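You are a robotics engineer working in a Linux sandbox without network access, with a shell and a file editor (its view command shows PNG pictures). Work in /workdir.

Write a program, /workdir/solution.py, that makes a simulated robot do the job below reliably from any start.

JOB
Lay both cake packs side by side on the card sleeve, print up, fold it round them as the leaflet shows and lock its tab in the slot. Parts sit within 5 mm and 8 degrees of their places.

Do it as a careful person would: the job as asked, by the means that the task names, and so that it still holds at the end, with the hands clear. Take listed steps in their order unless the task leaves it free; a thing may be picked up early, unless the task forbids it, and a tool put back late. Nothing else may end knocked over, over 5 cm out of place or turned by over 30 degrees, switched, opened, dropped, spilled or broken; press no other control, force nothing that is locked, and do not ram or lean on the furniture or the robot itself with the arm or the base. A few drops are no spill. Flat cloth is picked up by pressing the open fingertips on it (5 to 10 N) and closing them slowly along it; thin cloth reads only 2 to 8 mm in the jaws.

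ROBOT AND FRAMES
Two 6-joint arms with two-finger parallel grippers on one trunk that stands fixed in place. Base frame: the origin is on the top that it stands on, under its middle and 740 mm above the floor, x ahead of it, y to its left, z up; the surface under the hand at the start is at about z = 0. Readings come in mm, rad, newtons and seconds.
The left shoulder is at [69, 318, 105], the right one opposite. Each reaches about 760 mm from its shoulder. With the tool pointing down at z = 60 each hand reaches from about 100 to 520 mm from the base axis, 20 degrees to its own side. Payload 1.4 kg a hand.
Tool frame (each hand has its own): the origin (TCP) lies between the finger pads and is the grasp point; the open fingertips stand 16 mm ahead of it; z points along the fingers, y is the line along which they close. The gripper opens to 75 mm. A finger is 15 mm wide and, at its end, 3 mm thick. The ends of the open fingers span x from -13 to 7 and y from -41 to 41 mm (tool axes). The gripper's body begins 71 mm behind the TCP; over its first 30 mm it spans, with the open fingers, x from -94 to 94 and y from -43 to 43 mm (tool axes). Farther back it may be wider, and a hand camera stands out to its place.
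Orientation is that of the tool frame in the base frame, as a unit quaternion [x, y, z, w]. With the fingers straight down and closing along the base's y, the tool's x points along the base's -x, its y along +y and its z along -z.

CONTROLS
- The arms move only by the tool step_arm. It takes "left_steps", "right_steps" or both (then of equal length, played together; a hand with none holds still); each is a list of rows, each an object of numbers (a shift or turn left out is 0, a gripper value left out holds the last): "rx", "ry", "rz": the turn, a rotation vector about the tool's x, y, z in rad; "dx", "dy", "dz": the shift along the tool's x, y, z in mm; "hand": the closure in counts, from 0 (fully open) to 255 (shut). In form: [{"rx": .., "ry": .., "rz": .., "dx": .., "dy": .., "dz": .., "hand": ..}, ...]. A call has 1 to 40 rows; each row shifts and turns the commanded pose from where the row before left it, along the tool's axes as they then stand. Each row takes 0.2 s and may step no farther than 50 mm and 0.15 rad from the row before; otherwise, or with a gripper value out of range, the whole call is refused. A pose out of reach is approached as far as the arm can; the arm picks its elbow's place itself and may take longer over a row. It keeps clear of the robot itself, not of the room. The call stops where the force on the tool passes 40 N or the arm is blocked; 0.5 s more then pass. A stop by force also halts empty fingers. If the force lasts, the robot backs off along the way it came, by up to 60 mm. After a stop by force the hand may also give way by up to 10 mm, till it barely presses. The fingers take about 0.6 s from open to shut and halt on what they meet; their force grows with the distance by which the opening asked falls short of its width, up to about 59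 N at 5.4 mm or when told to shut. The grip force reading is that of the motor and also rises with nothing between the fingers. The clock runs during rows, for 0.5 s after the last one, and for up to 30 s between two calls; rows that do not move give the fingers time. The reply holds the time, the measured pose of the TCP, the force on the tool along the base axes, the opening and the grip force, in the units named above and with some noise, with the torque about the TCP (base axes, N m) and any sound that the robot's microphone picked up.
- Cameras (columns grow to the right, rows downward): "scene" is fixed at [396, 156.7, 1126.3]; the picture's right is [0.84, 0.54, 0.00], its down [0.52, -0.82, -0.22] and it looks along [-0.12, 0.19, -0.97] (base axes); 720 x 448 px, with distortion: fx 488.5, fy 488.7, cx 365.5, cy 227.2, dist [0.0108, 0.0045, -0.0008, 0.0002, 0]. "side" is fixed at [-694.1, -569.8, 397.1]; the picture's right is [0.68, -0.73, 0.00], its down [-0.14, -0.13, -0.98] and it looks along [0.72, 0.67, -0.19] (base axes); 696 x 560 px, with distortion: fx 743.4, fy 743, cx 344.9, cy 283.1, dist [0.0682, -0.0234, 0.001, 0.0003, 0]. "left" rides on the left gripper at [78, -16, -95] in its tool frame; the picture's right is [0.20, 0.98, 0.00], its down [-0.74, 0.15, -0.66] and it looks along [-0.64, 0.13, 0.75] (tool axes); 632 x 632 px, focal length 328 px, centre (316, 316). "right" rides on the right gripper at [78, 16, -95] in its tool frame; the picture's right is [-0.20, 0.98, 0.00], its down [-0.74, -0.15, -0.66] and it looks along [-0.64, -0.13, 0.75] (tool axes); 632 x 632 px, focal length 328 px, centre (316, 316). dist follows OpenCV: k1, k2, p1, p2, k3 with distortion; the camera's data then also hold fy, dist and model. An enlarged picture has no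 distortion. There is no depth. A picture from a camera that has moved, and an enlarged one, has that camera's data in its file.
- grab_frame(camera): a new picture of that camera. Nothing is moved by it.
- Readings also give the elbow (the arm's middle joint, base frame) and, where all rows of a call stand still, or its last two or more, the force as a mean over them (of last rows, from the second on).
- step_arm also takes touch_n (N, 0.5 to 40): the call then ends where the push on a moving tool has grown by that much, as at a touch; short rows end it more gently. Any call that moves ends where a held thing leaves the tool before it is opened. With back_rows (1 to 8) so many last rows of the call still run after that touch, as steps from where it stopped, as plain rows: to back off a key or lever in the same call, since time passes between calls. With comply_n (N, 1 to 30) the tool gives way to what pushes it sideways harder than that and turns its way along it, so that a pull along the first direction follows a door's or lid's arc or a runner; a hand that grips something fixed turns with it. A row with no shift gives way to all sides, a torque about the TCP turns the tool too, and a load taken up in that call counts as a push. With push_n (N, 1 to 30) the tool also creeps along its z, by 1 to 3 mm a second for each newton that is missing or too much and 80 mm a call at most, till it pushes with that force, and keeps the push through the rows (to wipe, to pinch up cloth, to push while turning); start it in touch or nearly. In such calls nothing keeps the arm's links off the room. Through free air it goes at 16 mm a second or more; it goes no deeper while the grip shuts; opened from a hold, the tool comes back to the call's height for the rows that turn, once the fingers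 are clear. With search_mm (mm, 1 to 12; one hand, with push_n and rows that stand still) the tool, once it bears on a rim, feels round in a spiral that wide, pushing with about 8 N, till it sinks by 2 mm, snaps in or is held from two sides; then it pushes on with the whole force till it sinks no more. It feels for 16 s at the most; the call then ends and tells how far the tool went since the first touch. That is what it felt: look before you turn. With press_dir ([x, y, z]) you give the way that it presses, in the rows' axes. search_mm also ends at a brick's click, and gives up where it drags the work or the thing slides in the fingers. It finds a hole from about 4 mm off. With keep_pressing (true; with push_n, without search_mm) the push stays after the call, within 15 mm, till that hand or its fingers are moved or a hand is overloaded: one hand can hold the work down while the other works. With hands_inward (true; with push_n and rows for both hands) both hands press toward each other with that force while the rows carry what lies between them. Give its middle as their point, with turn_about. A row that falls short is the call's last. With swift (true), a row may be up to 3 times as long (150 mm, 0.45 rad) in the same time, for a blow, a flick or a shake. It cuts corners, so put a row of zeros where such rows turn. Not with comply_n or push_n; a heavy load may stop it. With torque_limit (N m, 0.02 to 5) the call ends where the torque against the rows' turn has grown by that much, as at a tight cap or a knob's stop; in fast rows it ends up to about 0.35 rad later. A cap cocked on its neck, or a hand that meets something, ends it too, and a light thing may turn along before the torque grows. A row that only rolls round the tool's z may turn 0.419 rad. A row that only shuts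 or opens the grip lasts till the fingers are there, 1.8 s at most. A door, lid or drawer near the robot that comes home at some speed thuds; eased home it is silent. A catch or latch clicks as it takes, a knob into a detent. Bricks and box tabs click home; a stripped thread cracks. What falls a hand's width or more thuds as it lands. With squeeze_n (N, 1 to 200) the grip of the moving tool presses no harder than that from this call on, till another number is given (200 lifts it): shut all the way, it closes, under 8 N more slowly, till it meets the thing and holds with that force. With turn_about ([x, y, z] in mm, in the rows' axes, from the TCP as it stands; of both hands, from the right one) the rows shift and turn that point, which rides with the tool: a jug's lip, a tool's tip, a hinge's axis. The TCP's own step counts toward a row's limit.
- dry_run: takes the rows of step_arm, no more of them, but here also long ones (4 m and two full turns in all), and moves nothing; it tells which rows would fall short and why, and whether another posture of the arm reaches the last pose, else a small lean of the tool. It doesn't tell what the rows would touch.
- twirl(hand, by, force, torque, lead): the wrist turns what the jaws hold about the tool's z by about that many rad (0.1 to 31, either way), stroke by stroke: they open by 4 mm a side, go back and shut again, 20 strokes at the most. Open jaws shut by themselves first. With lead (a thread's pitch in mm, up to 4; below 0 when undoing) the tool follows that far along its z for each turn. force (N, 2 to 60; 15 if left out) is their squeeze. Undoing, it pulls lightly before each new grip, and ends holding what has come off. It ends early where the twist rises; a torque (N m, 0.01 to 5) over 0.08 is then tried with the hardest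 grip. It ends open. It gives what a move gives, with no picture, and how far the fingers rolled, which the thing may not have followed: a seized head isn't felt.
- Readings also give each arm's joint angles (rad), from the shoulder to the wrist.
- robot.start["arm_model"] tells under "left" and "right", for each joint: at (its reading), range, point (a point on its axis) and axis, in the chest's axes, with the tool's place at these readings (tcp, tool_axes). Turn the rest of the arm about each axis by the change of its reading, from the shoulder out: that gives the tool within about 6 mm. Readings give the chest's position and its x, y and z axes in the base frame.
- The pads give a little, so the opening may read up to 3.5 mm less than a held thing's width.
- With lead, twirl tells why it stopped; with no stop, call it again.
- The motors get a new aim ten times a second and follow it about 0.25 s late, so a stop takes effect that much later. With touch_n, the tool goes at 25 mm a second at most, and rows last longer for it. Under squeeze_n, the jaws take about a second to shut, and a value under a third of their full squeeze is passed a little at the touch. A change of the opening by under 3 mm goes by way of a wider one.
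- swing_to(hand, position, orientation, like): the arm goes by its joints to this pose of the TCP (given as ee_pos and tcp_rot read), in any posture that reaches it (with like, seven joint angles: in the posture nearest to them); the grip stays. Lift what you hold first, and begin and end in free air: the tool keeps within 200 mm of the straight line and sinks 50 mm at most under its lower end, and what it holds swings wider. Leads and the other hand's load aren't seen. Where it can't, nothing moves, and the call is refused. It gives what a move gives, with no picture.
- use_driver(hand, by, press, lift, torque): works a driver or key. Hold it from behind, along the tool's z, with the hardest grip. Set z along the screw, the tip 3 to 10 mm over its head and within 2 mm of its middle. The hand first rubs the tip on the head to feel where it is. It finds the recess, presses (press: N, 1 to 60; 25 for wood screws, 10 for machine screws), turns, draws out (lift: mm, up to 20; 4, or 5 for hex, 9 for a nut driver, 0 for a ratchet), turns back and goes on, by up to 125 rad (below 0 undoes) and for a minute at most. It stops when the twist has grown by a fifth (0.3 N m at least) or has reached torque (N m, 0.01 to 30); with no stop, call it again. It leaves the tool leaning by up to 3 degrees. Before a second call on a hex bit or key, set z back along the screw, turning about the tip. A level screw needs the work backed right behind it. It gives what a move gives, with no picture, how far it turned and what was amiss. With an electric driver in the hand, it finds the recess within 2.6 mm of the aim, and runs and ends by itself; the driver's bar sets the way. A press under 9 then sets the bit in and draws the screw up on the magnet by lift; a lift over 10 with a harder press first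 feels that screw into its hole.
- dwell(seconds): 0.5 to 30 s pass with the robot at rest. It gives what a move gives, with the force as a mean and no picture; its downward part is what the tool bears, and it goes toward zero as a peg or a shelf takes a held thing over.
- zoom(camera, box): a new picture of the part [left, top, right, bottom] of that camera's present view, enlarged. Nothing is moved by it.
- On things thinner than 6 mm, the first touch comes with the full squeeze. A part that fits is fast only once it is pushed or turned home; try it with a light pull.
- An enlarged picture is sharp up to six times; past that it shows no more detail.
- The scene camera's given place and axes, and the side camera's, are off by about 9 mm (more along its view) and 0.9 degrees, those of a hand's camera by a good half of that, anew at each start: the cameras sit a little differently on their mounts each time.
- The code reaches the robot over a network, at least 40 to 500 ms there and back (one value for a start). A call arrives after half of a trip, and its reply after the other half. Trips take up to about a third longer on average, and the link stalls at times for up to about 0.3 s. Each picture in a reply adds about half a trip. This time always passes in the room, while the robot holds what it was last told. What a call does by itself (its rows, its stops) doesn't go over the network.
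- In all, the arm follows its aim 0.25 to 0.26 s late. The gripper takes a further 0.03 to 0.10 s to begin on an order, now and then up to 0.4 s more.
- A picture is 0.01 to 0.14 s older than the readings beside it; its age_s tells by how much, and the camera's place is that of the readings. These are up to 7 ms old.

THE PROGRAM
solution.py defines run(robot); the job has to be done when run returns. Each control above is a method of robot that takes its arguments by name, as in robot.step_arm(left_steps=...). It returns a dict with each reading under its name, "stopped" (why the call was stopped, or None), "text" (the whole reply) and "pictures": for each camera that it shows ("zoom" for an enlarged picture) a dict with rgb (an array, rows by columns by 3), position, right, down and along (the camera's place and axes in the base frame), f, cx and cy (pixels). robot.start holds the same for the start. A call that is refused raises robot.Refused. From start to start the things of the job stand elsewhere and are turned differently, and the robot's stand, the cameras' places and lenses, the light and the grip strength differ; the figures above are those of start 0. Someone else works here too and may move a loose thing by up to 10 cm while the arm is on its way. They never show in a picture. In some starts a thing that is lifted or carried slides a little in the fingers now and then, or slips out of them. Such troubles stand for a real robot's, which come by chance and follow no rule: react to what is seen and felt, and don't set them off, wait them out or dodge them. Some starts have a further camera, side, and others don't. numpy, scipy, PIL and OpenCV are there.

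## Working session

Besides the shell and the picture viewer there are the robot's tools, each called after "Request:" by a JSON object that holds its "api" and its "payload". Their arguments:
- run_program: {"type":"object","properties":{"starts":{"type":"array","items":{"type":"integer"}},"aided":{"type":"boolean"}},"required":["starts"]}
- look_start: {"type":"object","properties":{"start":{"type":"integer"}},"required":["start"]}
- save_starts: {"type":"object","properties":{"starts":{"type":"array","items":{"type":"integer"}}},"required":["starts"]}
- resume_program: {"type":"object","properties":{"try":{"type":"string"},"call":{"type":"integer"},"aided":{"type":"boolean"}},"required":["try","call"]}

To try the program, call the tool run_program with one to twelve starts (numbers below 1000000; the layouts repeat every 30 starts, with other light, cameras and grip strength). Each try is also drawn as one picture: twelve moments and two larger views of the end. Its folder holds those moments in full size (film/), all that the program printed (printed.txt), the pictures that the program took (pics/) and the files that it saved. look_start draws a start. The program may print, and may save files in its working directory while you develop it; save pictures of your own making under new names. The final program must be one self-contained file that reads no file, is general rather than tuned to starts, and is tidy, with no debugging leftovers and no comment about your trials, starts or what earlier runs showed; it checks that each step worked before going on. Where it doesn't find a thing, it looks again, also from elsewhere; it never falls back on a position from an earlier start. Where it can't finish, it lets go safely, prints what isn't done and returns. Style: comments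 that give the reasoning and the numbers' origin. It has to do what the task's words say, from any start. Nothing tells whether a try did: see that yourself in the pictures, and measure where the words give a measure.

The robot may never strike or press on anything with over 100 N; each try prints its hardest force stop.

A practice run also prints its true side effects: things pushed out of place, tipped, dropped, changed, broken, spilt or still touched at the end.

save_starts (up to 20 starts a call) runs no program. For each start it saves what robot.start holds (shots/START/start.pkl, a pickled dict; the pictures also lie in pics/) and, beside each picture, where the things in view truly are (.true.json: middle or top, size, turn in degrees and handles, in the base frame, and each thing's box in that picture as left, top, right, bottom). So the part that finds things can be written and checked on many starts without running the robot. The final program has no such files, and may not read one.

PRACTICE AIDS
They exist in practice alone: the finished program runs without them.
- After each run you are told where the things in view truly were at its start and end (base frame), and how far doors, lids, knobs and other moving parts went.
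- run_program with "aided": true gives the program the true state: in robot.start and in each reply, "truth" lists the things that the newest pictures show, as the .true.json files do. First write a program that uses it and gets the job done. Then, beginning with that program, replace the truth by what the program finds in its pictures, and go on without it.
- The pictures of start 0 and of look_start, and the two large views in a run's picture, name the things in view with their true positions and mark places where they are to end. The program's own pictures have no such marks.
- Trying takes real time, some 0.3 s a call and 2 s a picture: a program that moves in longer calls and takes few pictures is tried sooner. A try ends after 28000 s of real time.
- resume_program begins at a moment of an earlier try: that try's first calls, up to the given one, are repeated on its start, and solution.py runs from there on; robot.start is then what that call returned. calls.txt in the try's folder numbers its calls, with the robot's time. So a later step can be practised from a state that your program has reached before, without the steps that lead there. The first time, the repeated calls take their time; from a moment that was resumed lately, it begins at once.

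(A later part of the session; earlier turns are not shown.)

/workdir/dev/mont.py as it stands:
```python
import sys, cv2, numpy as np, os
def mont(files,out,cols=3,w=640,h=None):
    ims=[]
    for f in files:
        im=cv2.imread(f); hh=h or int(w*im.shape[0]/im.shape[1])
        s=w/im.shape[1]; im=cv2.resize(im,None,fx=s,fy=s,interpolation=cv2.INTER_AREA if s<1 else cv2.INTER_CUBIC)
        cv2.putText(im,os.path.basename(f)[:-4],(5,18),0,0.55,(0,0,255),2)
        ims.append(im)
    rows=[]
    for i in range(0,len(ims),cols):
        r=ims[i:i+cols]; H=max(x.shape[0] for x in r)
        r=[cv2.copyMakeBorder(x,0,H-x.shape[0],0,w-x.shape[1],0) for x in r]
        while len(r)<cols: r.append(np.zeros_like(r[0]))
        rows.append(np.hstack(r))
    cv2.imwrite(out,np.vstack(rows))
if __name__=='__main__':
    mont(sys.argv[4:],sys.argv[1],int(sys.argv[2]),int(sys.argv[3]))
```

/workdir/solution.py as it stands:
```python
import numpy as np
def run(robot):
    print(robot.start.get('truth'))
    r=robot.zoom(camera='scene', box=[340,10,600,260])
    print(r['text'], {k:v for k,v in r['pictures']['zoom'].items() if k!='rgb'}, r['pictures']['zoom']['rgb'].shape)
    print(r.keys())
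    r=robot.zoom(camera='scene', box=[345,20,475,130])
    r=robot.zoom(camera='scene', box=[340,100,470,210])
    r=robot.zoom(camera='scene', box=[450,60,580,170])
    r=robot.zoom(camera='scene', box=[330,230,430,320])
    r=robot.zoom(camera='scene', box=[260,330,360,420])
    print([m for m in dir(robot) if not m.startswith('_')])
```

```bash
cd /workdir; cat > dev/lib0.py <<'E'
import time, pickle
import numpy as np, cv2
from scipy.spatial.transform import Rotation as Rot
np.set_printoptions(precision=2,suppress=True,linewidth=170)
def rv(v): return Rot.from_rotvec(v).as_matrix()
def logR(R): return Rot.from_matrix(R).as_rotvec()
def down(yaw):
    "tool down, tool -x pointing along yaw"
    c,s=np.cos(yaw),np.sin(yaw)
    return np.array([[-c,-s,0],[-s,c,0],[0,0,-1.]])
class Arm:
    def __init__(s,robot,side):
        s.robot,s.side=robot,side; s.take(robot.start); s.cp,s.cR=s.p.copy(),s.R.copy()
    def take(s,r):
        k=s.side+'_'
        s.r=r; s.p=np.array(r[k+'ee_pos']); s.R=Rot.from_quat(r[k+'tcp_rot']).as_matrix(); s.q=np.array(r[k+'joint angles'])
        s.F=np.array(r[k+'contact_force']); s.w=r[k+'grip_width']
        return r
    def rows(s,p0,R0,p1,R1,step=25,rstep=0.12,n=None):
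        w=logR(R0.T@R1)
        n=n or max(1,int(np.ceil(max(np.linalg.norm(p1-p0)/step,np.linalg.norm(w)/rstep))))
        out=[]
        for i in range(n):
            d=(R0@rv(w*i/n)).T@(p1-p0)/n
            out.append(dict(zip(('dx','dy','dz','rx','ry','rz'),map(float,list(d)+list(w/n)))))
        return out
    def send(s,rows,**kw):
        r=s.take(s.robot.step_arm(**{s.side+'_steps':rows},**kw))
        if r['stopped']: print('STOP',r['stopped'])
        return r
    def go(s,p,R=None,step=25,rstep=0.12,hand=None,**kw):
        p=np.array(p,float); R=s.cR if R is None else R
        rows=s.rows(s.cp,s.cR,p,R,step,rstep)
        if hand is not None: rows[0]['hand']=hand
        for i in range(0,len(rows),40): r=s.send(rows[i:i+40],**kw)
        s.cp,s.cR=p,R
        return r
    def show(s,tag=''):
        print(tag,'t',s.r['time_s'],'p',s.p,'err',s.p-s.cp,'rerr',np.degrees(logR(s.R@s.cR.T)),'F',s.F,'w',s.w,'q',s.q)
E
cat > dev/e1.py <<'E'
def run(robot):
    a=Arm(robot,'left')
    t=time.time()
    r=a.send([{}]); print(r['text'], list(r['pictures']), time.time()-t); a.show('still')
    for i in range(3): a.send([{}]); a.show('still')
    a.go(a.cp+[0,0,80]); a.show('up')
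    for i in range(2): a.send([{}]); a.show('still')
    a.go([330,300,190],down(0)); a.show('over'); print(a.r['text'])
    for i in range(2): a.send([{}]); a.show('still')
    for d in ([1,0,0],[1,0,0],[1,0,0],[1,0,0],[1,0,0],[-1,0,0],[-1,0,0],[-1,0,0],[-1,0,0],[-1,0,0],[0,2,0],[0,2,0],[0,2,0],[0,-2,0],[0,-2,0],[0,-2,0],[0,0,-2],[0,0,-2],[0,0,-2],[0,0,2],[0,0,2],[0,0,2]):
        a.go(a.cp+d); a.show(str(d))
    r=robot.dry_run(left_steps=[{'dx':-400},{'dx':700}]); print(r['text'])
    r=robot.swing_to(hand='left',position=[330,300,150],orientation=Rot.from_matrix(down(0.5)).as_quat().tolist()); print(r['text']); a.take(r); a.cp=np.array([330,300,150.]);a.cR=down(0.5); a.show('swing')
    a.send([{}]); a.show('still')
    r=robot.grab_frame(camera='left'); print(r['text'],r.keys())
    r=robot.dwell(seconds=1); print(r['text'])
    print(time.time()-t)
E
cat dev/lib0.py dev/e1.py > solution.py
```

```text
(no output)
```

Request:
{"api": "run_program", "payload": {"starts": [27]}}

```text
start 27: the program ran to its end; ended at 41 s after 37 calls; force stops 0; side effects: none; picture: runs/005_start27/film.png
truly, at the start (base frame, mm): card sleeve middle [234.0, 221.0, 1.0], turned 25.0 degrees; cake pack middle [258.0, 422.0, 20.0], turned -37.0 degrees; cake pack middle [453.0, 461.0, 20.0], turned -9.0 degrees; card sleeve top panel middle [377.0, 288.0, 1.0], turned to -0.0 degrees (shut 90.0, open 0.0); card sleeve side wall middle [309.0, 256.0, 1.0], turned to -0.0 degrees (shut 90.0, open 0.0); card sleeve tab wall middle [443.0, 319.0, 8.0], turned to 20.0 degrees (shut 90.0, open 0.0); twin pack leaflet middle [516.0, 129.0, 133.0], turned -121.0 degrees
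truly, at the end (base frame, mm): card sleeve middle [234.0, 221.0, 1.0], turned 25.0 degrees; cake pack middle [258.0, 422.0, 20.0], turned -37.0 degrees; cake pack middle [453.0, 461.0, 20.0], turned -9.0 degrees; card sleeve side wall middle [309.0, 256.0, 1.0], turned to -0.0 degrees (shut 90.0, open 0.0); card sleeve top panel middle [377.0, 288.0, 1.0], turned to -0.0 degrees (shut 90.0, open 0.0); card sleeve tab wall middle [443.0, 319.0, 8.0], turned to 20.0 degrees (shut 90.0, open 0.0); twin pack leaflet middle [516.0, 129.0, 133.0], turned -121.0 degrees
truly, parts that move: card sleeve top panel turns from 90 (shut) to 0 (open) degrees: -0 at the start, -0 to -0 on the way, -0 at the end; card sleeve side wall turns from 90 (shut) to 0 (open) degrees: -0 at the start, -0 to -0 on the way, -0 at the end; card sleeve tab wall turns from 90 (shut) to 0 (open) degrees: 20 at the start, 20 to 20 on the way, 20 at the end
 34.3 p [328.9 299.5 158.7] err [ -1.1  -0.5 -27.3] rerr [-0.23  0.23  0.  ] F [0.2 0.1 0.3] w 74.9 q [0.   0.17 0.   1.51 1.47 1.57 0.  ]
[0, 0, 2] t 35.3 p [329.5 299.8 160.4] err [ -0.5  -0.2 -27.6] rerr [-0.23  0.    0.11] F [2.3 0.  0.6] w 74.9 q [-0.    0.17  0.    1.5   1.47  1.57  0.  ]
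[0, 0, 2] t 36.3 p [329.5 299.9 162.3] err [ -0.5  -0.1 -27.7] rerr [-0.23 -0.11  0.11] F [-1.9 -0.1 -1.7] w 74.9 q [-0.    0.17  0.    1.5   1.48  1.57  0.  ]
left hand would fall short: row 1, 2 (row 1: joint 4 at its end (1 is at the shoulder); short by 351.0 mm and 0.0 rad; no clear posture reaches the last pose from here)
time_s: 37.7
left_ee_pos: [330.0, 299.0, 149.3]
left_tcp_rot: [-0.244, 0.97, -0.001, -0.003]
left_contact_force: [0.5, -0.6, -0.2]
left_torque: [0.01, 0.0, -0.01]
left_grip_width: 74.9
left_grip_force: 0.1
left_joint angles: [-0.065, 0.152, 0.0, 1.567, 1.429, 1.569, 0.428]
left_elbow: [120.1, 304.0, 365.9]
right_ee_pos: [299.8, -242.3, 179.4]
right_tcp_rot: [-0.001, 0.969, 0.064, 0.237]
right_contact_force: [-0.2, 0.3, -0.3]
right_torque: [-0.02, -0.04, 0.0]
right_grip_width: 74.9
right_grip_force: 0.0
right_joint angles: [0.176, -0.367, 0.0, 1.941, 1.073, 1.529, 0.183]
right_elbow: [-14.1, -313.0, 351.0]
chest position: [0.1, -0.1, 105.1]
chest axes: [[1.0, 0.0, 0.0], [0.0, 1.0, 0.0], [0.0, 0.0, 1.0]]
swing t 37.7 p [330.  299.  149.3] err [ 0.  -1.  -0.7] rerr [-0.2   0.3  -0.41] F [ 0.5 -0.6 -0.2] w 74.9 q [-0.07  0.15  0.    1.57  1.43  1.57  0.43]
still t 38.8 p [330.2 299.3 149.2] err [ 0.2 -0.7 -0.8] rerr [-0.09  0.33 -0.41] F [0.6 0.1 0. ] w 74.9 q [-0.07  0.15  0.    1.57  1.43  1.57  0.43]
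taken dict_keys(['stopped', 'text', 'taken', 'pictures'])
time_s: 41.1
left_ee_pos: [330.1, 299.4, 149.3]
left_tcp_rot: [-0.244, 0.97, 0.0, -0.003]
left_contact_force: [0.5, -0.5, -0.2]
left_mean force: [0.58, 0.23, 0.21]
left_torque: [0.0, 0.03, 0.01]
left_grip_width: 74.9
left_grip_force: 0.1
left_joint angles: [-0.066, 0.152, 0.0, 1.567, 1.429, 1.569, 0.428]
left_elbow: [120.1, 304.0, 365.9]
right_ee_pos: [299.8, -242.4, 179.4]
right_tcp_rot: [-0.001, 0.969, 0.064, 0.237]
right_contact_force: [-0.1, -0.2, -0.2]
right_mean force: [-0.08, -0.07, -0.05]
right_torque: [0.01, 0.04, 0.0]
right_grip_width: 74.9
right_grip_force: 0.0
right_joint angles: [0.176, -0.367, 0.0, 1.941, 1.073, 1.529, 0.183]
right_elbow: [-14.1, -313.0, 351.0]
chest position: [0.1, -0.1, 105.1]
chest axes: [[1.0, 0.0, 0.0], [0.0, 1.0, 0.0], [0.0, 0.0, 1.0]]
23.263919353485107
```

```bash
cd /workdir; grep -v '^right\|^chest\|^left_\|^time_s' runs/005_start27/printed.txt | cut -c1-220; ls runs/005_start27/pics
```

```text
left joints allow a turn about the tool's z of: [0.873, -3.316]
still t 1.0 p [188.  628.9 108.2] err [-0.1  0.2  0. ] rerr [0. 0. 0.] F [-0.6  0.1  0.1] w 74.9 q [-1.08  0.37  0.    1.45  1.3   1.58 -1.08]
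still t 2.0 p [188.  628.9 108.2] err [-0.1  0.2  0. ] rerr [0. 0. 0.] F [0.3 0.3 0.7] w 74.9 q [-1.08  0.37  0.    1.45  1.3   1.58 -1.08]
still t 3.0 p [188.  628.9 108.2] err [-0.1  0.2  0. ] rerr [0. 0. 0.] F [-0.5  0.6  0. ] w 74.9 q [-1.08  0.37  0.    1.45  1.3   1.58 -1.08]
still t 4.1 p [188.  628.9 108.2] err [-0.1  0.2  0. ] rerr [0. 0. 0.] F [-0.9  0.9  0. ] w 74.9 q [-1.08  0.37  0.    1.45  1.3   1.58 -1.08]
up t 5.5 p [189.4 630.5 163.4] err [  1.3   1.8 -24.8] rerr [ 0.57 -0.34  0.11] F [-1.1 -2.3 -1.5] w 74.9 q [-1.08  0.39  0.    1.2   1.52  1.58 -1.08]
still t 6.6 p [189.9 630.6 163.6] err [  1.8   1.9 -24.6] rerr [ 0.69 -0.34 -0.  ] F [ 0.1 -1.2 -0.2] w 74.9 q [-1.08  0.39  0.    1.2   1.52  1.58 -1.08]
still t 7.6 p [189.9 630.7 163.6] err [  1.8   2.  -24.6] rerr [ 0.69 -0.34 -0.  ] F [-0.6  0.1 -0.7] w 74.9 q [-1.08  0.39  0.    1.2   1.52  1.58 -1.08]
over t 11.4 p [329.4 299.1 165.4] err [ -0.6  -0.9 -24.6] rerr [-0.23 -0.57  0.11] F [-2.7  0.6 -1.4] w 74.9 q [0.   0.16 0.   1.49 1.48 1.57 0.  ]
left joints allow a turn about the tool's z of: [2.094, -2.094]
still t 12.5 p [329.6 299.1 165.4] err [ -0.4  -0.9 -24.6] rerr [-0.23 -0.69  0.11] F [-1.1  0.   0.7] w 74.9 q [0.   0.16 0.   1.49 1.48 1.57 0.  ]
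still t 13.6 p [329.6 299.1 165.4] err [ -0.4  -0.9 -24.6] rerr [-0.23 -0.69  0.11] F [-1.1 -0.3  0. ] w 74.9 q [0.   0.16 0.   1.49 1.48 1.57 0.  ]
[1, 0, 0] t 14.6 p [330.5 298.8 165.2] err [ -0.5  -1.2 -24.8] rerr [-0.23 -0.46  0.11] F [-0.5  0.1 -0.8] w 74.9 q [0.   0.16 0.   1.49 1.48 1.57 0.  ]
[1, 0, 0] t 15.7 p [331.3 298.8 165.1] err [ -0.7  -1.2 -24.9] rerr [-0.23 -0.46  0.11] F [-1.8  0.8 -1.2] w 74.9 q [0.   0.17 0.   1.48 1.48 1.57 0.  ]
[1, 0, 0] t 16.6 p [331.8 299.  164.7] err [ -1.2  -1.  -25.3] rerr [-0.23 -0.46  0.11] F [-1.3  0.  -0.5] w 74.9 q [0.   0.17 0.   1.48 1.48 1.57 0.  ]
[1, 0, 0] t 17.7 p [333.3 299.3 164.8] err [ -0.7  -0.7 -25.2] rerr [-0.23 -0.57  0.11] F [-0.5  0.6  0.4] w 74.9 q [0.   0.17 0.   1.48 1.48 1.57 0.  ]
[1, 0, 0] t 18.7 p [333.4 299.5 164.6] err [ -1.6  -0.5 -25.4] rerr [-0.23 -0.46  0.11] F [-1.3 -0.5 -1.8] w 74.9 q [0.   0.18 0.   1.47 1.48 1.57 0.  ]
[-1, 0, 0] t 19.7 p [333.6 299.4 164.7] err [ -0.4  -0.6 -25.3] rerr [-0.23 -0.57  0.11] F [0.3 0.5 0.2] w 74.9 q [0.   0.18 0.   1.47 1.48 1.57 0.  ]
[-1, 0, 0] t 20.7 p [333.5 299.2 164.7] err [  0.5  -0.8 -25.3] rerr [-0.23 -0.57  0.11] F [-0.5  0.3  0.5] w 74.9 q [0.   0.18 0.   1.47 1.48 1.57 0.  ]
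[-1, 0, 0] t 21.7 p [332.3 299.4 163.9] err [  0.3  -0.6 -26.1] rerr [-0.23 -0.34  0.11] F [1.5 0.  1.4] w 74.9 q [0.   0.17 0.   1.48 1.48 1.57 0.  ]
[-1, 0, 0] t 22.7 p [330.9 299.6 163.9] err [ -0.1  -0.4 -26.1] rerr [-0.23 -0.23  0.23] F [1.3 0.3 1.8] w 74.9 q [-0.    0.17  0.    1.48  1.48  1.57  0.  ]
[-1, 0, 0] t 23.9 p [329.  299.4 163.3] err [ -1.   -0.6 -26.7] rerr [-0.23  0.    0.11] F [-0.6  0.2 -0.7] w 74.9 q [0.   0.17 0.   1.49 1.48 1.57 0.  ]
[0, 2, 0] t 24.9 p [329.  300.  163.3] err [ -1.   -2.  -26.7] rerr [-0.23  0.    0.23] F [-0.3 -0.6 -0.4] w 74.9 q [-0.    0.17  0.    1.49  1.48  1.57  0.  ]
[0, 2, 0] t 25.9 p [328.9 302.5 163.5] err [ -1.1  -1.5 -26.5] rerr [-0.23  0.    0.11] F [ 0.1  0.  -1.1] w 74.9 q [-0.01  0.17  0.    1.49  1.48  1.57 -0.01]
[0, 2, 0] t 26.9 p [329.  304.7 163.5] err [ -1.   -1.3 -26.5] rerr [-0.23  0.    0.23] F [-0.4 -0.5 -0.6] w 74.9 q [-0.02  0.17  0.    1.49  1.48  1.57 -0.02]
[0, -2, 0] t 27.9 p [328.8 303.2 163.5] err [ -1.2  -0.8 -26.5] rerr [-0.23  0.    0.  ] F [0.8 0.3 0.7] w 74.9 q [-0.01  0.17  0.    1.49  1.48  1.57 -0.01]
[0, -2, 0] t 28.9 p [329.2 302.3 163.3] err [ -0.8   0.3 -26.7] rerr [-0.23  0.    0.  ] F [-0.6  0.7 -0.5] w 74.9 q [-0.01  0.17  0.    1.49  1.48  1.57 -0.01]
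[0, -2, 0] t 30.0 p [329.1 300.2 163.4] err [ -0.9   0.2 -26.6] rerr [-0.23  0.    0.  ] F [-0.1  0.1 -0.8] w 74.9 q [-0.    0.17  0.    1.49  1.48  1.57 -0.  ]
[0, 0, -2] t 31.0 p [330.  300.  163.1] err [  0.    0.  -24.9] rerr [-0.23 -0.23  0.  ] F [0.4 0.  0.8] w 74.9 q [-0.    0.17  0.    1.49  1.48  1.57 -0.  ]
[0, 0, -2] t 32.0 p [329.4 300.  161.6] err [ -0.6   0.  -24.4] rerr [-0.23 -0.11  0.  ] F [0.7 0.  0.9] w 74.9 q [-0.    0.17  0.    1.5   1.48  1.57 -0.  ]
[0, 0, -2] t 33.2 p [329.3 300.  158.8] err [ -0.7   0.  -25.2] rerr [-0.23  0.    0.  ] F [ 1.1 -0.7  1. ] w 74.9 q [-0.    0.17  0.    1.51  1.47  1.57 -0.  ]
[0, 0, 2] t 34.3 p [328.9 299.5 158.7] err [ -1.1  -0.5 -27.3] rerr [-0.23  0.23  0.  ] F [0.2 0.1 0.3] w 74.9 q [0.   0.17 0.   1.51 1.47 1.57 0.  ]
[0, 0, 2] t 35.3 p [329.5 299.8 160.4] err [ -0.5  -0.2 -27.6] rerr [-0.23  0.    0.11] F [2.3 0.  0.6] w 74.9 q [-0.    0.17  0.    1.5   1.47  1.57  0.  ]
[0, 0, 2] t 36.3 p [329.5 299.9 162.3] err [ -0.5  -0.1 -27.7] rerr [-0.23 -0.11  0.11] F [-1.9 -0.1 -1.7] w 74.9 q [-0.    0.17  0.    1.5   1.48  1.57  0.  ]
left hand would fall short: row 1, 2 (row 1: joint 4 at its end (1 is at the shoulder); short by 351.0 mm and 0.0 rad; no clear posture reaches the last pose from here)
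swing t 37.7 p [330.  299.  149.3] err [ 0.  -1.  -0.7] rerr [-0.2   0.3  -0.41] F [ 0.5 -0.6 -0.2] w 74.9 q [-0.07  0.15  0.    1.57  1.43  1.57  0.43]
still t 38.8 p [330.2 299.3 149.2] err [ 0.2 -0.7 -0.8] rerr [-0.09  0.33 -0.41] F [0.6 0.1 0. ] w 74.9 q [-0.07  0.15  0.    1.57  1.43  1.57  0.43]
taken dict_keys(['stopped', 'text', 'taken', 'pictures'])
23.263919353485107
000_left.json
000_left.png
000_right.json
000_right.png
000_scene.json
000_scene.png
000_side.json
000_side.png
043_left.json
043_left.png
```

View /workdir/runs/005_start27/pics/043_left.png

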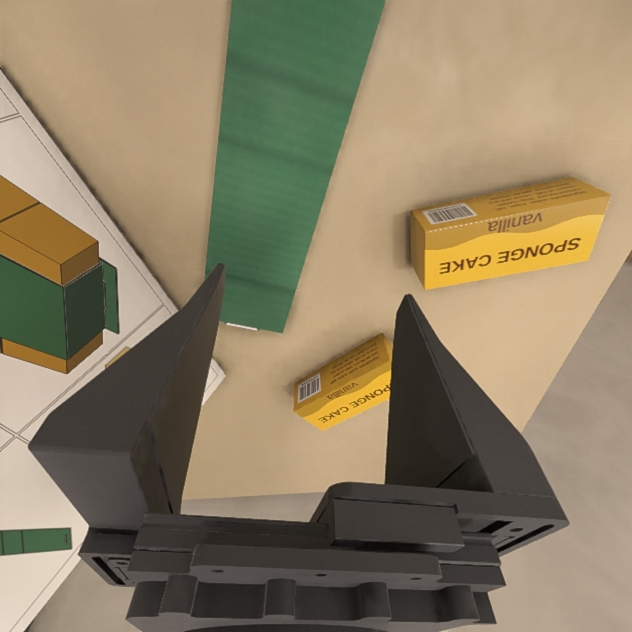

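View /workdir/runs/005_start27/film.png

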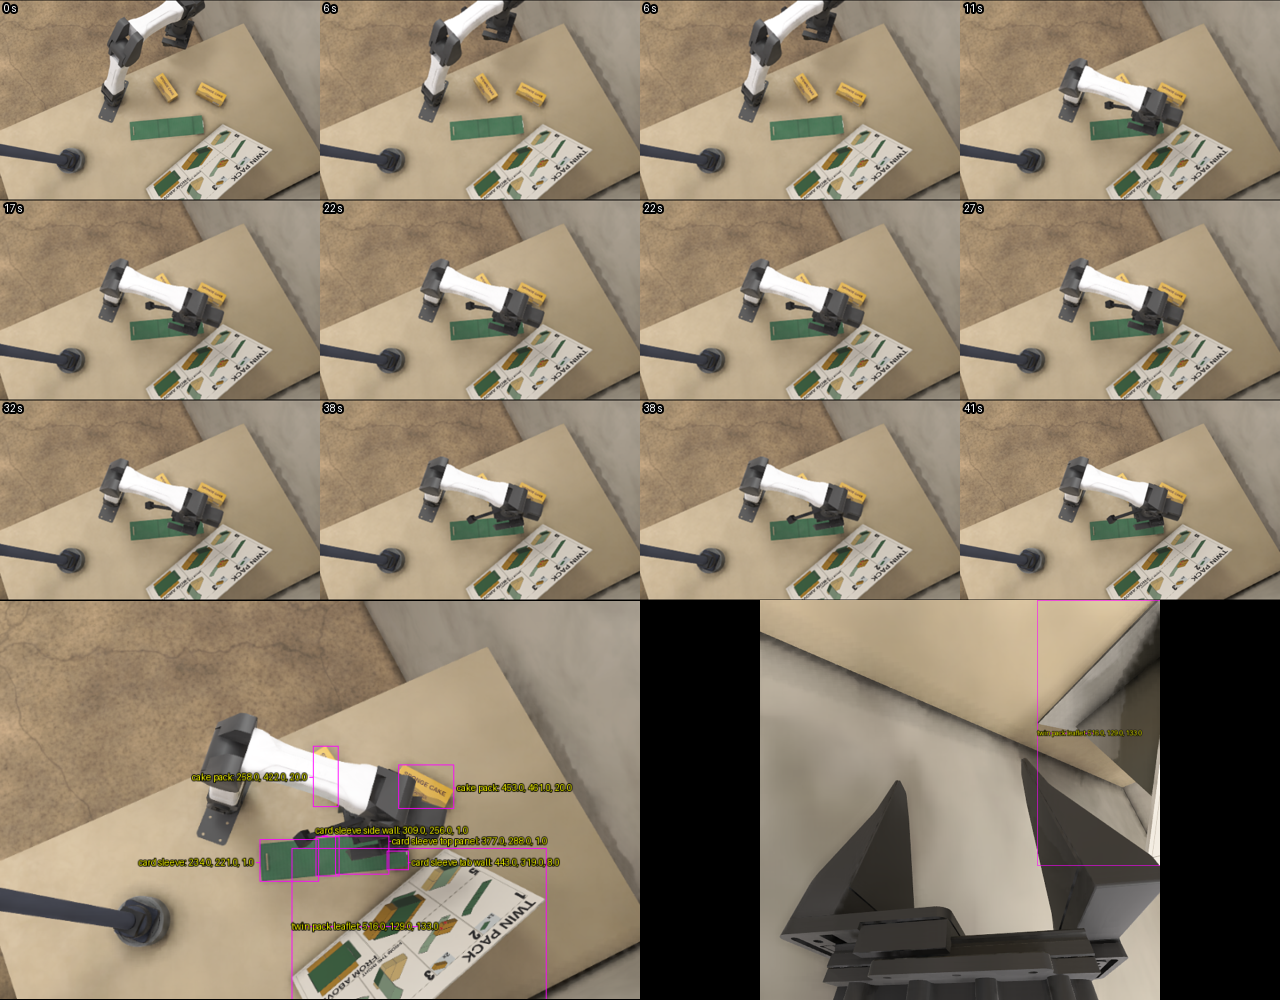

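```bash
cd /workdir; cat >> dev/lib0.py <<'E'
def Rx(a): return rv([a,0,0])
def Ry(a): return rv([0,a,0])
def Rz(a): return rv([0,0,a])
LO=np.array([-2.583,-1.536,0.035,-1.536,0.035,-2.059]);HI=np.array([3.019,2.059,3.054,1.536,3.107,2.059])
R0T=np.array([[0,0,1.],[0,1,0],[-1,0,0]])
def fk(q,sg):
    "q: six joints; sg=+1 left"
    R=Rz(-sg*q[0]); p=np.array([60,300.*sg,105])+R@[20,0,0]; P=[p]
    R=R@Ry(q[1]); p=p+R@[0,0,264]; P.append(p)
    R=R@Ry(q[2]-np.pi/2); p=p+R@[245,0,60]; P.append(p)
    R=R@Ry(q[3]); p=p+R@[74,0,0]; P.append(p)
    R=R@Rz(sg*(q[4]-np.pi/2))@Rx(-sg*q[5])@R0T
    return p+R@[44,0,166.3],R,P
def ik(p,R,sg):
    W=np.asarray(p,float)-R@[44,0,166.3]-[60,300*sg,105]
    t1=np.arctan2(W[1],W[0]); Rl=Rz(-t1)@R; z=Rl[:,2]
    t5=np.arcsin(np.clip(z[1],-1,1)); ph=np.arctan2(-z[2],z[0])
    if ph<-1.5: ph+=2*np.pi
    M=(Ry(ph)@Rz(t5)).T@Rl@R0T.T; t6=np.arctan2(M[2,1],M[1,1])
    r=np.hypot(W[0],W[1])-20-74*np.cos(ph); h=W[2]+74*np.sin(ph)
    L1,L2=264,np.hypot(245,60); d=np.hypot(r,h)
    if d>L1+L2-0.5 or d<30: return None
    q2=np.arctan2(r,h)-np.arccos((L1*L1+d*d-L2*L2)/(2*L1*d))
    q3=np.pi-np.arccos((L1*L1+L2*L2-d*d)/(2*L1*L2))+np.arctan2(60,245)
    return np.array([-sg*t1,q2,q3,ph-q2-q3+np.pi/2,np.pi/2+sg*t5,-sg*t6])
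def margin(p,R,sg):
    q=ik(p,R,sg)
    return -9 if q is None else min((q-LO).min(),(HI-q).min())
E
cat > dev/t.py <<'E'
exec(open('dev/lib0.py').read())
for s in (0,3,5,19):
    d=pickle.load(open(f'shots/{s}/start.pkl','rb'))
    for side,sg in (('left',1),('right',-1)):
        q=np.delete(d[side+'_joint angles'],2); p,R,_=fk(q,sg)
        R1=Rot.from_quat(d[side+'_tcp_rot']).as_matrix()
        print(p-d[side+'_ee_pos'],np.degrees(logR(R@R1.T)),1000*(ik(d[side+'_ee_pos'],R1,sg)-q))
# reach map, radial plane, for several pitches
for tilt in (-45,-30,-15,0,15,30,45,60,75):
    print('tilt out',tilt)
    for z in (10,60,110,160,200):
        ok=[r for r in range(0,760,10) if margin([60+r,300,z],Ry(-np.radians(tilt))@down(0),1)>0.03 and abs(ik([60+r,300,z],Ry(-np.radians(tilt))@down(0),1)[0])<0.1]
        print('   z',z,(ok[0],ok[-1]) if ok else None,end='')
    print()
E
python3 dev/t.py
```

```text
[ 0.    0.23 -0.05] [ 0.02 -0.07  0.  ] [ 0.71 -0.02  0.05  0.83  0.93  0.61]
[-0.2  -0.08 -0.44] [-0.06  0.02 -0.08] [-0.85  0.71 -2.    0.74 -1.89 -1.46]
[ 0.44 -0.08  0.01] [-0.06  0.05 -0.06] [-1.75 -1.66  1.59 -1.25 -0.25 -0.75]
[-0.03  0.21 -0.31] [ 0.06 -0.03  0.07] [-0.02  0.88 -2.08  1.91  1.37  0.6 ]
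[ 0.41 -0.26 -0.17] [ 0.08 -0.03  0.  ] [-1.25 -1.16  1.13  0.58 -1.35 -1.32]
[ 0.07  0.1  -0.33] [ 0.03  0.03 -0.01] [-0.01 -0.68 -0.39  0.62  0.55 -0.12]
[-0.54 -0.35 -0.23] [0.08 0.08 0.  ] [-1.53  0.85 -2.45  0.16 -1.37 -1.62]
[-0.29  0.19 -0.03] [ 0.05  0.07 -0.  ] [ 0.11 -0.04 -0.28 -0.99 -0.78  0.04]
tilt out -45
   z 10 (0, 210)   z 60 (0, 130)   z 110 None   z 160 None   z 200 None
tilt out -30
   z 10 (0, 290)   z 60 (0, 230)   z 110 None   z 160 None   z 200 None
tilt out -15
   z 10 (0, 380)   z 60 (0, 340)   z 110 (80, 250)   z 160 None   z 200 None
tilt out 0
   z 10 (0, 460)   z 60 (10, 440)   z 110 (60, 390)   z 160 (150, 300)   z 200 None
tilt out 15
   z 10 (10, 530)   z 60 (30, 510)   z 110 (50, 490)   z 160 (90, 440)   z 200 (150, 390)
tilt out 30
   z 10 (70, 590)   z 60 (50, 580)   z 110 (50, 560)   z 160 (70, 530)   z 200 (90, 500)
tilt out 45
   z 10 (140, 660)   z 60 (110, 650)   z 110 (90, 630)   z 160 (90, 600)   z 200 (90, 580)
tilt out 60
   z 10 (280, 710)   z 60 (180, 700)   z 110 (150, 690)   z 160 (130, 670)   z 200 (130, 650)
tilt out 75
   z 10 (340, 750)   z 60 (320, 750)   z 110 (220, 740)   z 160 (190, 730)   z 200 (160, 710)
```

```bash
cd /workdir; cat >> dev/lib0.py <<'E'
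def project(c,P):
    P=np.atleast_2d(P)-c['position']; z=P@c['along']; x=P@c['right']/z; y=P@c['down']/z
    if 'dist' in c and c['dist'] is not None:
        k1,k2,p1,p2,k3=c['dist']; r2=x*x+y*y; g=1+r2*(k1+r2*(k2+r2*k3))
        x,y=x*g+2*p1*x*y+p2*(r2+2*x*x),y*g+p1*(r2+2*y*y)+2*p2*x*y
    return np.stack([c['f']*x+c['cx'],c.get('fy',c['f'])*y+c['cy']],1)
def zoom_on(robot,cam,P,pad=10):
    c=robot.start['pictures'][cam] if isinstance(cam,str) else None
    uv=project(c,P); H,W=c['rgb'].shape[:2]
    lo=np.maximum(uv.min(0)-pad,0);hi=np.minimum(uv.max(0)+pad,[W,H])
    return robot.zoom(camera=cam,box=[int(lo[0]),int(lo[1]),int(hi[0]),int(hi[1])])
def swing(a,p,R):
    r=a.robot.swing_to(hand=a.side,position=list(map(float,p)),orientation=Rot.from_matrix(R).as_quat().tolist()); a.take(r); a.cp,a.cR=np.array(p,float),R
    if r['stopped']: print('STOP swing',r['stopped'])
    return r
def box_around(p,h): return np.array([[i,j,k] for i in(-h,h) for j in(-h,h) for k in(-h,h)])+p
E
cat > dev/e2.py <<'E'
def run(robot):
    a=Arm(robot,'left'); log=[]
    def snap(tag,r):
        r0=a.r; pic=list(r['pictures'].values())[0]
        log.append(dict(tag=tag,pic=pic,p=a.p,R=a.R,q=a.q,w=a.w,truth=r.get('truth')))
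    a.go(a.cp+[0,0,40])
    az=np.radians(35); B=np.array([60,300,0.]); u=np.array([np.cos(az),np.sin(az),0])
    Rh=Rz(az)@R0T
    swing(a,B+u*480+[0,0,250],Rh)
    for roll,hand in ((0,0),(np.pi/2,0),(-np.pi/2,0),(0,255),(0,128)):
        R=Rh@Rz(roll)
        a.go(B+u*480+[0,0,300]+R@[44,0,0],R,hand=hand); a.send([{}]*3); a.show()
        snap('grip',zoom_on(robot,'scene',box_around(a.p-a.R@[20,0,70],75)))
        snap('grip',zoom_on(robot,'side',box_around(a.p-a.R@[20,0,70],95)))
    a.go(a.cp,hand=0)
    swing(a,[330,380,150],down(0.3))
    rng=np.random.default_rng(0); n=0
    lf=[t for t in robot.start['truth'] if 'leaflet' in t['name']][0]
    Rl=Rz(np.radians(lf['yaw']))
    targets=[np.array(t['centre']) for t in robot.start['truth'] if t['name'] in('card sleeve','cake pack')]
    while n<30:
        tg=targets[0] if rng.random()<0.7 else targets[rng.integers(1,3)]
        yaw=rng.uniform(-np.pi,np.pi); R=rv(np.r_[rng.normal(0,0.3,2),0])@down(yaw)
        ax=R@[-0.64,0.13,0.75]
        cam=tg-(R@[-0.35,0.1,0.9])*rng.uniform(180,290)+rng.normal(0,25,3)
        p=cam-R@[78,-16,-95]
        if p[2]<85 or margin(p,R,1)<0.08: continue
        q=ik(p,R,1); P=fk(q,1)[2]
        pts=np.array([p,cam,p+R@[-90,0,-90],P[3],P[2]])
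        loc=(pts-lf['centre'])@Rl
        if (np.abs(loc[:,1])<150)[np.abs(loc[:,0])<280].any(): continue
        if np.hypot(*(pts[:3,:2]-B[:2]).T).min()<130 or abs(q[0]+0.2)>0.9: continue
        try: swing(a,p,R)
        except robot.Refused as e: print('refused',e); continue
        a.send([{}]); a.show(n)
        snap('cal',robot.grab_frame(camera='left')); n+=1
    pickle.dump(log,open('log.pkl','wb'))
E
cat dev/lib0.py dev/e2.py > solution.py
```

```text
(no output)
```

Request:
{"api": "run_program", "payload": {"starts": [29], "aided": true}}

```text
start 29: the program ran to its end; ended at 137 s after 115 calls; force stops 0; side effects: none; picture: runs/006_start29/film.png
truly, at the start (base frame, mm): card sleeve middle [228.0, 286.0, 1.0], turned -135.0 degrees; cake pack middle [390.0, 533.0, 20.0], turned 119.0 degrees; cake pack middle [517.0, 381.0, 20.0], turned 135.0 degrees; twin pack leaflet middle [391.0, 76.0, 133.0], turned -137.0 degrees; card sleeve side wall middle [170.0, 228.0, 1.0], turned to -0.0 degrees (shut 90.0, open 0.0)
truly, at the end (base frame, mm): card sleeve middle [228.0, 286.0, 1.0], turned -135.0 degrees; cake pack middle [390.0, 533.0, 20.0], turned 119.0 degrees; cake pack middle [517.0, 381.0, 20.0], turned 135.0 degrees; card sleeve side wall middle [170.0, 228.0, 1.0], turned to -0.0 degrees (shut 90.0, open 0.0); card sleeve top panel middle [117.0, 174.0, 1.0], turned to -0.0 degrees (shut 90.0, open 0.0); twin pack leaflet middle [391.0, 76.0, 133.0], turned -137.0 degrees; card sleeve tab wall middle [65.0, 122.0, 8.0], turned to 20.0 degrees (shut 90.0, open 0.0)
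truly, parts that move: card sleeve side wall turns from 90 (shut) to 0 (open) degrees: -0 at the start, -0 to -0 on the way, -0 at the end; card sleeve top panel turns from 90 (shut) to 0 (open) degrees: -0 at the start, -0 to -0 on the way, -0 at the end; card sleeve tab wall turns from 90 (shut) to 0 (open) degrees: 20 at the start, 20 to 20 on the way, 20 at the end
.  -0.3 -0.3] w 74.9 q [-0.74  0.28  0.    1.42  1.31  1.41  1.45]
14 t 85.8 p [332.8 557.9 131.3] err [-0.87 -0.61  1.02] rerr [ 0.1  0.4 -0. ] F [ 0.5  0.4 -0.4] w 74.9 q [-1.03  0.46  0.    1.36  1.25  0.98  0.3 ]
15 t 89.2 p [459.  409.5 133.5] err [ 0.38 -0.71  0.44] rerr [-0.13 -0.24 -0.  ] F [-1.3 -0.4 -0.2] w 74.9 q [-0.24  0.46  0.    1.22  1.43  1.39 -1.97]
16 t 93.2 p [221.7 315.6 103.4] err [-0.51 -0.45  1.02] rerr [ 0.04  0.42 -0.03] F [1.3 0.3 0.1] w 74.9 q [-0.58 -0.41  0.    2.29  1.38  1.37  1.65]
17 t 96.9 p [267.5 535.1 132.4] err [-1.16 -1.62  0.04] rerr [-0.1   0.36  0.33] F [ 0.  -0.2  0.8] w 74.9 q [-0.99  0.09  0.    1.7   1.22  1.07 -1.15]
18 t 100.3 p [252.8 302.3 103.6] err [ 1.72 -0.45 -0.18] rerr [-0.26 -0.11  0.26] F [ 0.6 -0.4  0.8] w 74.9 q [-0.14 -0.14  0.    2.04  1.33  1.64  1.03]
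19 t 103.8 p [508.7 368.4  89.7] err [5.65 0.56 2.53] rerr [ 0.41 -2.01  0.15] F [-4.8 -0.7 -2.4] w 74.9 q [-0.2   0.82  0.    0.8   1.38  1.36 -0.3 ]
20 t 107.1 p [409.7 393.8 126.3] err [-0.22  0.54  0.5 ] rerr [-0.01  0.49 -0.13] F [1.  0.4 1.3] w 74.9 q [-0.49  0.29  0.    1.56  1.07  1.07  0.09]
21 t 110.2 p [257.8 333.   96.5] err [-0.45 -0.53 -0.18] rerr [-0.13  0.3   0.18] F [0.3 0.  1.4] w 74.9 q [-0.25 -0.07  0.    2.01  1.31  1.26 -0.96]
22 t 113.8 p [368.3 517.2 109.7] err [ 1.32 -0.96 -0.18] rerr [-0.35  0.06 -0.5 ] F [1.2 0.4 0.6] w 74.9 q [-0.74 -0.18  0.    2.31  0.24  1.54  1.44]
23 t 117.4 p [331.  533.8 124.9] err [-1.75  1.31  1.11] rerr [0.56 0.04 0.47] F [-0.4 -0.3 -0.2] w 74.9 q [-0.63  0.27  0.    1.51  1.27  1.49 -1.39]
24 t 120.3 p [310.4 529.3 169.4] err [-0.49  0.56  0.46] rerr [0.4  0.06 0.09] F [-0.4  0.6  0.5] w 74.9 q [-0.78  0.09  0.    1.56  1.34  1.24 -1.78]
25 t 123.6 p [224.3 285.1  90.9] err [-0.02 -0.61  0.66] rerr [-0.17  0.44  0.44] F [-0.4 -0.8  0.3] w 74.9 q [ 0.05 -0.39  0.    2.25  1.23  1.3  -1.11]
26 t 126.8 p [244.8 317.6 111.2] err [ 0.2  -0.41 -0.57] rerr [-0.11 -0.17 -0.34] F [-0.8 -0.1 -0.3] w 74.9 q [-0.35 -0.23  0.    2.1   1.24  1.4   0.45]
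27 t 130.0 p [363.9 441.6 166.7] err [-0.12  0.4   0.39] rerr [-0.14 -0.81  0.28] F [-1.9  0.1 -0.7] w 74.9 q [-0.16  0.33  0.    1.36  1.42  2.03 -0.45]
28 t 133.1 p [481.8 436.   93.5] err [-0.53  0.4  -0.05] rerr [ 0.21 -0.13  0.05] F [0.8 0.9 0.9] w 74.9 q [-0.42  0.69  0.    1.04  1.26  1.45  0.68]
29 t 136.3 p [254.9 299.8  98.3] err [-0.69  0.03  0.44] rerr [-0.01  0.55  0.24] F [ 1.2  0.2 -0.1] w 74.9 q [-0.07  0.13  0.    1.87  1.41  1.44 -0.21]
```

```bash
cd /workdir; ls runs/006_start29 . ; python3 dev/mont.py view/a.jpg 4 500 runs/006_start29/pics/*zoom.png; python3 dev/mont.py view/b.jpg 6 300 $(ls runs/006_start29/pics/*left.png | tail -30)
```

```text
.:
dev
pics
runs
shots
solution.py
start0
view

runs/006_start29:
calls.txt
film
film.png
log.pkl
pics
printed.txt
solution.py
```

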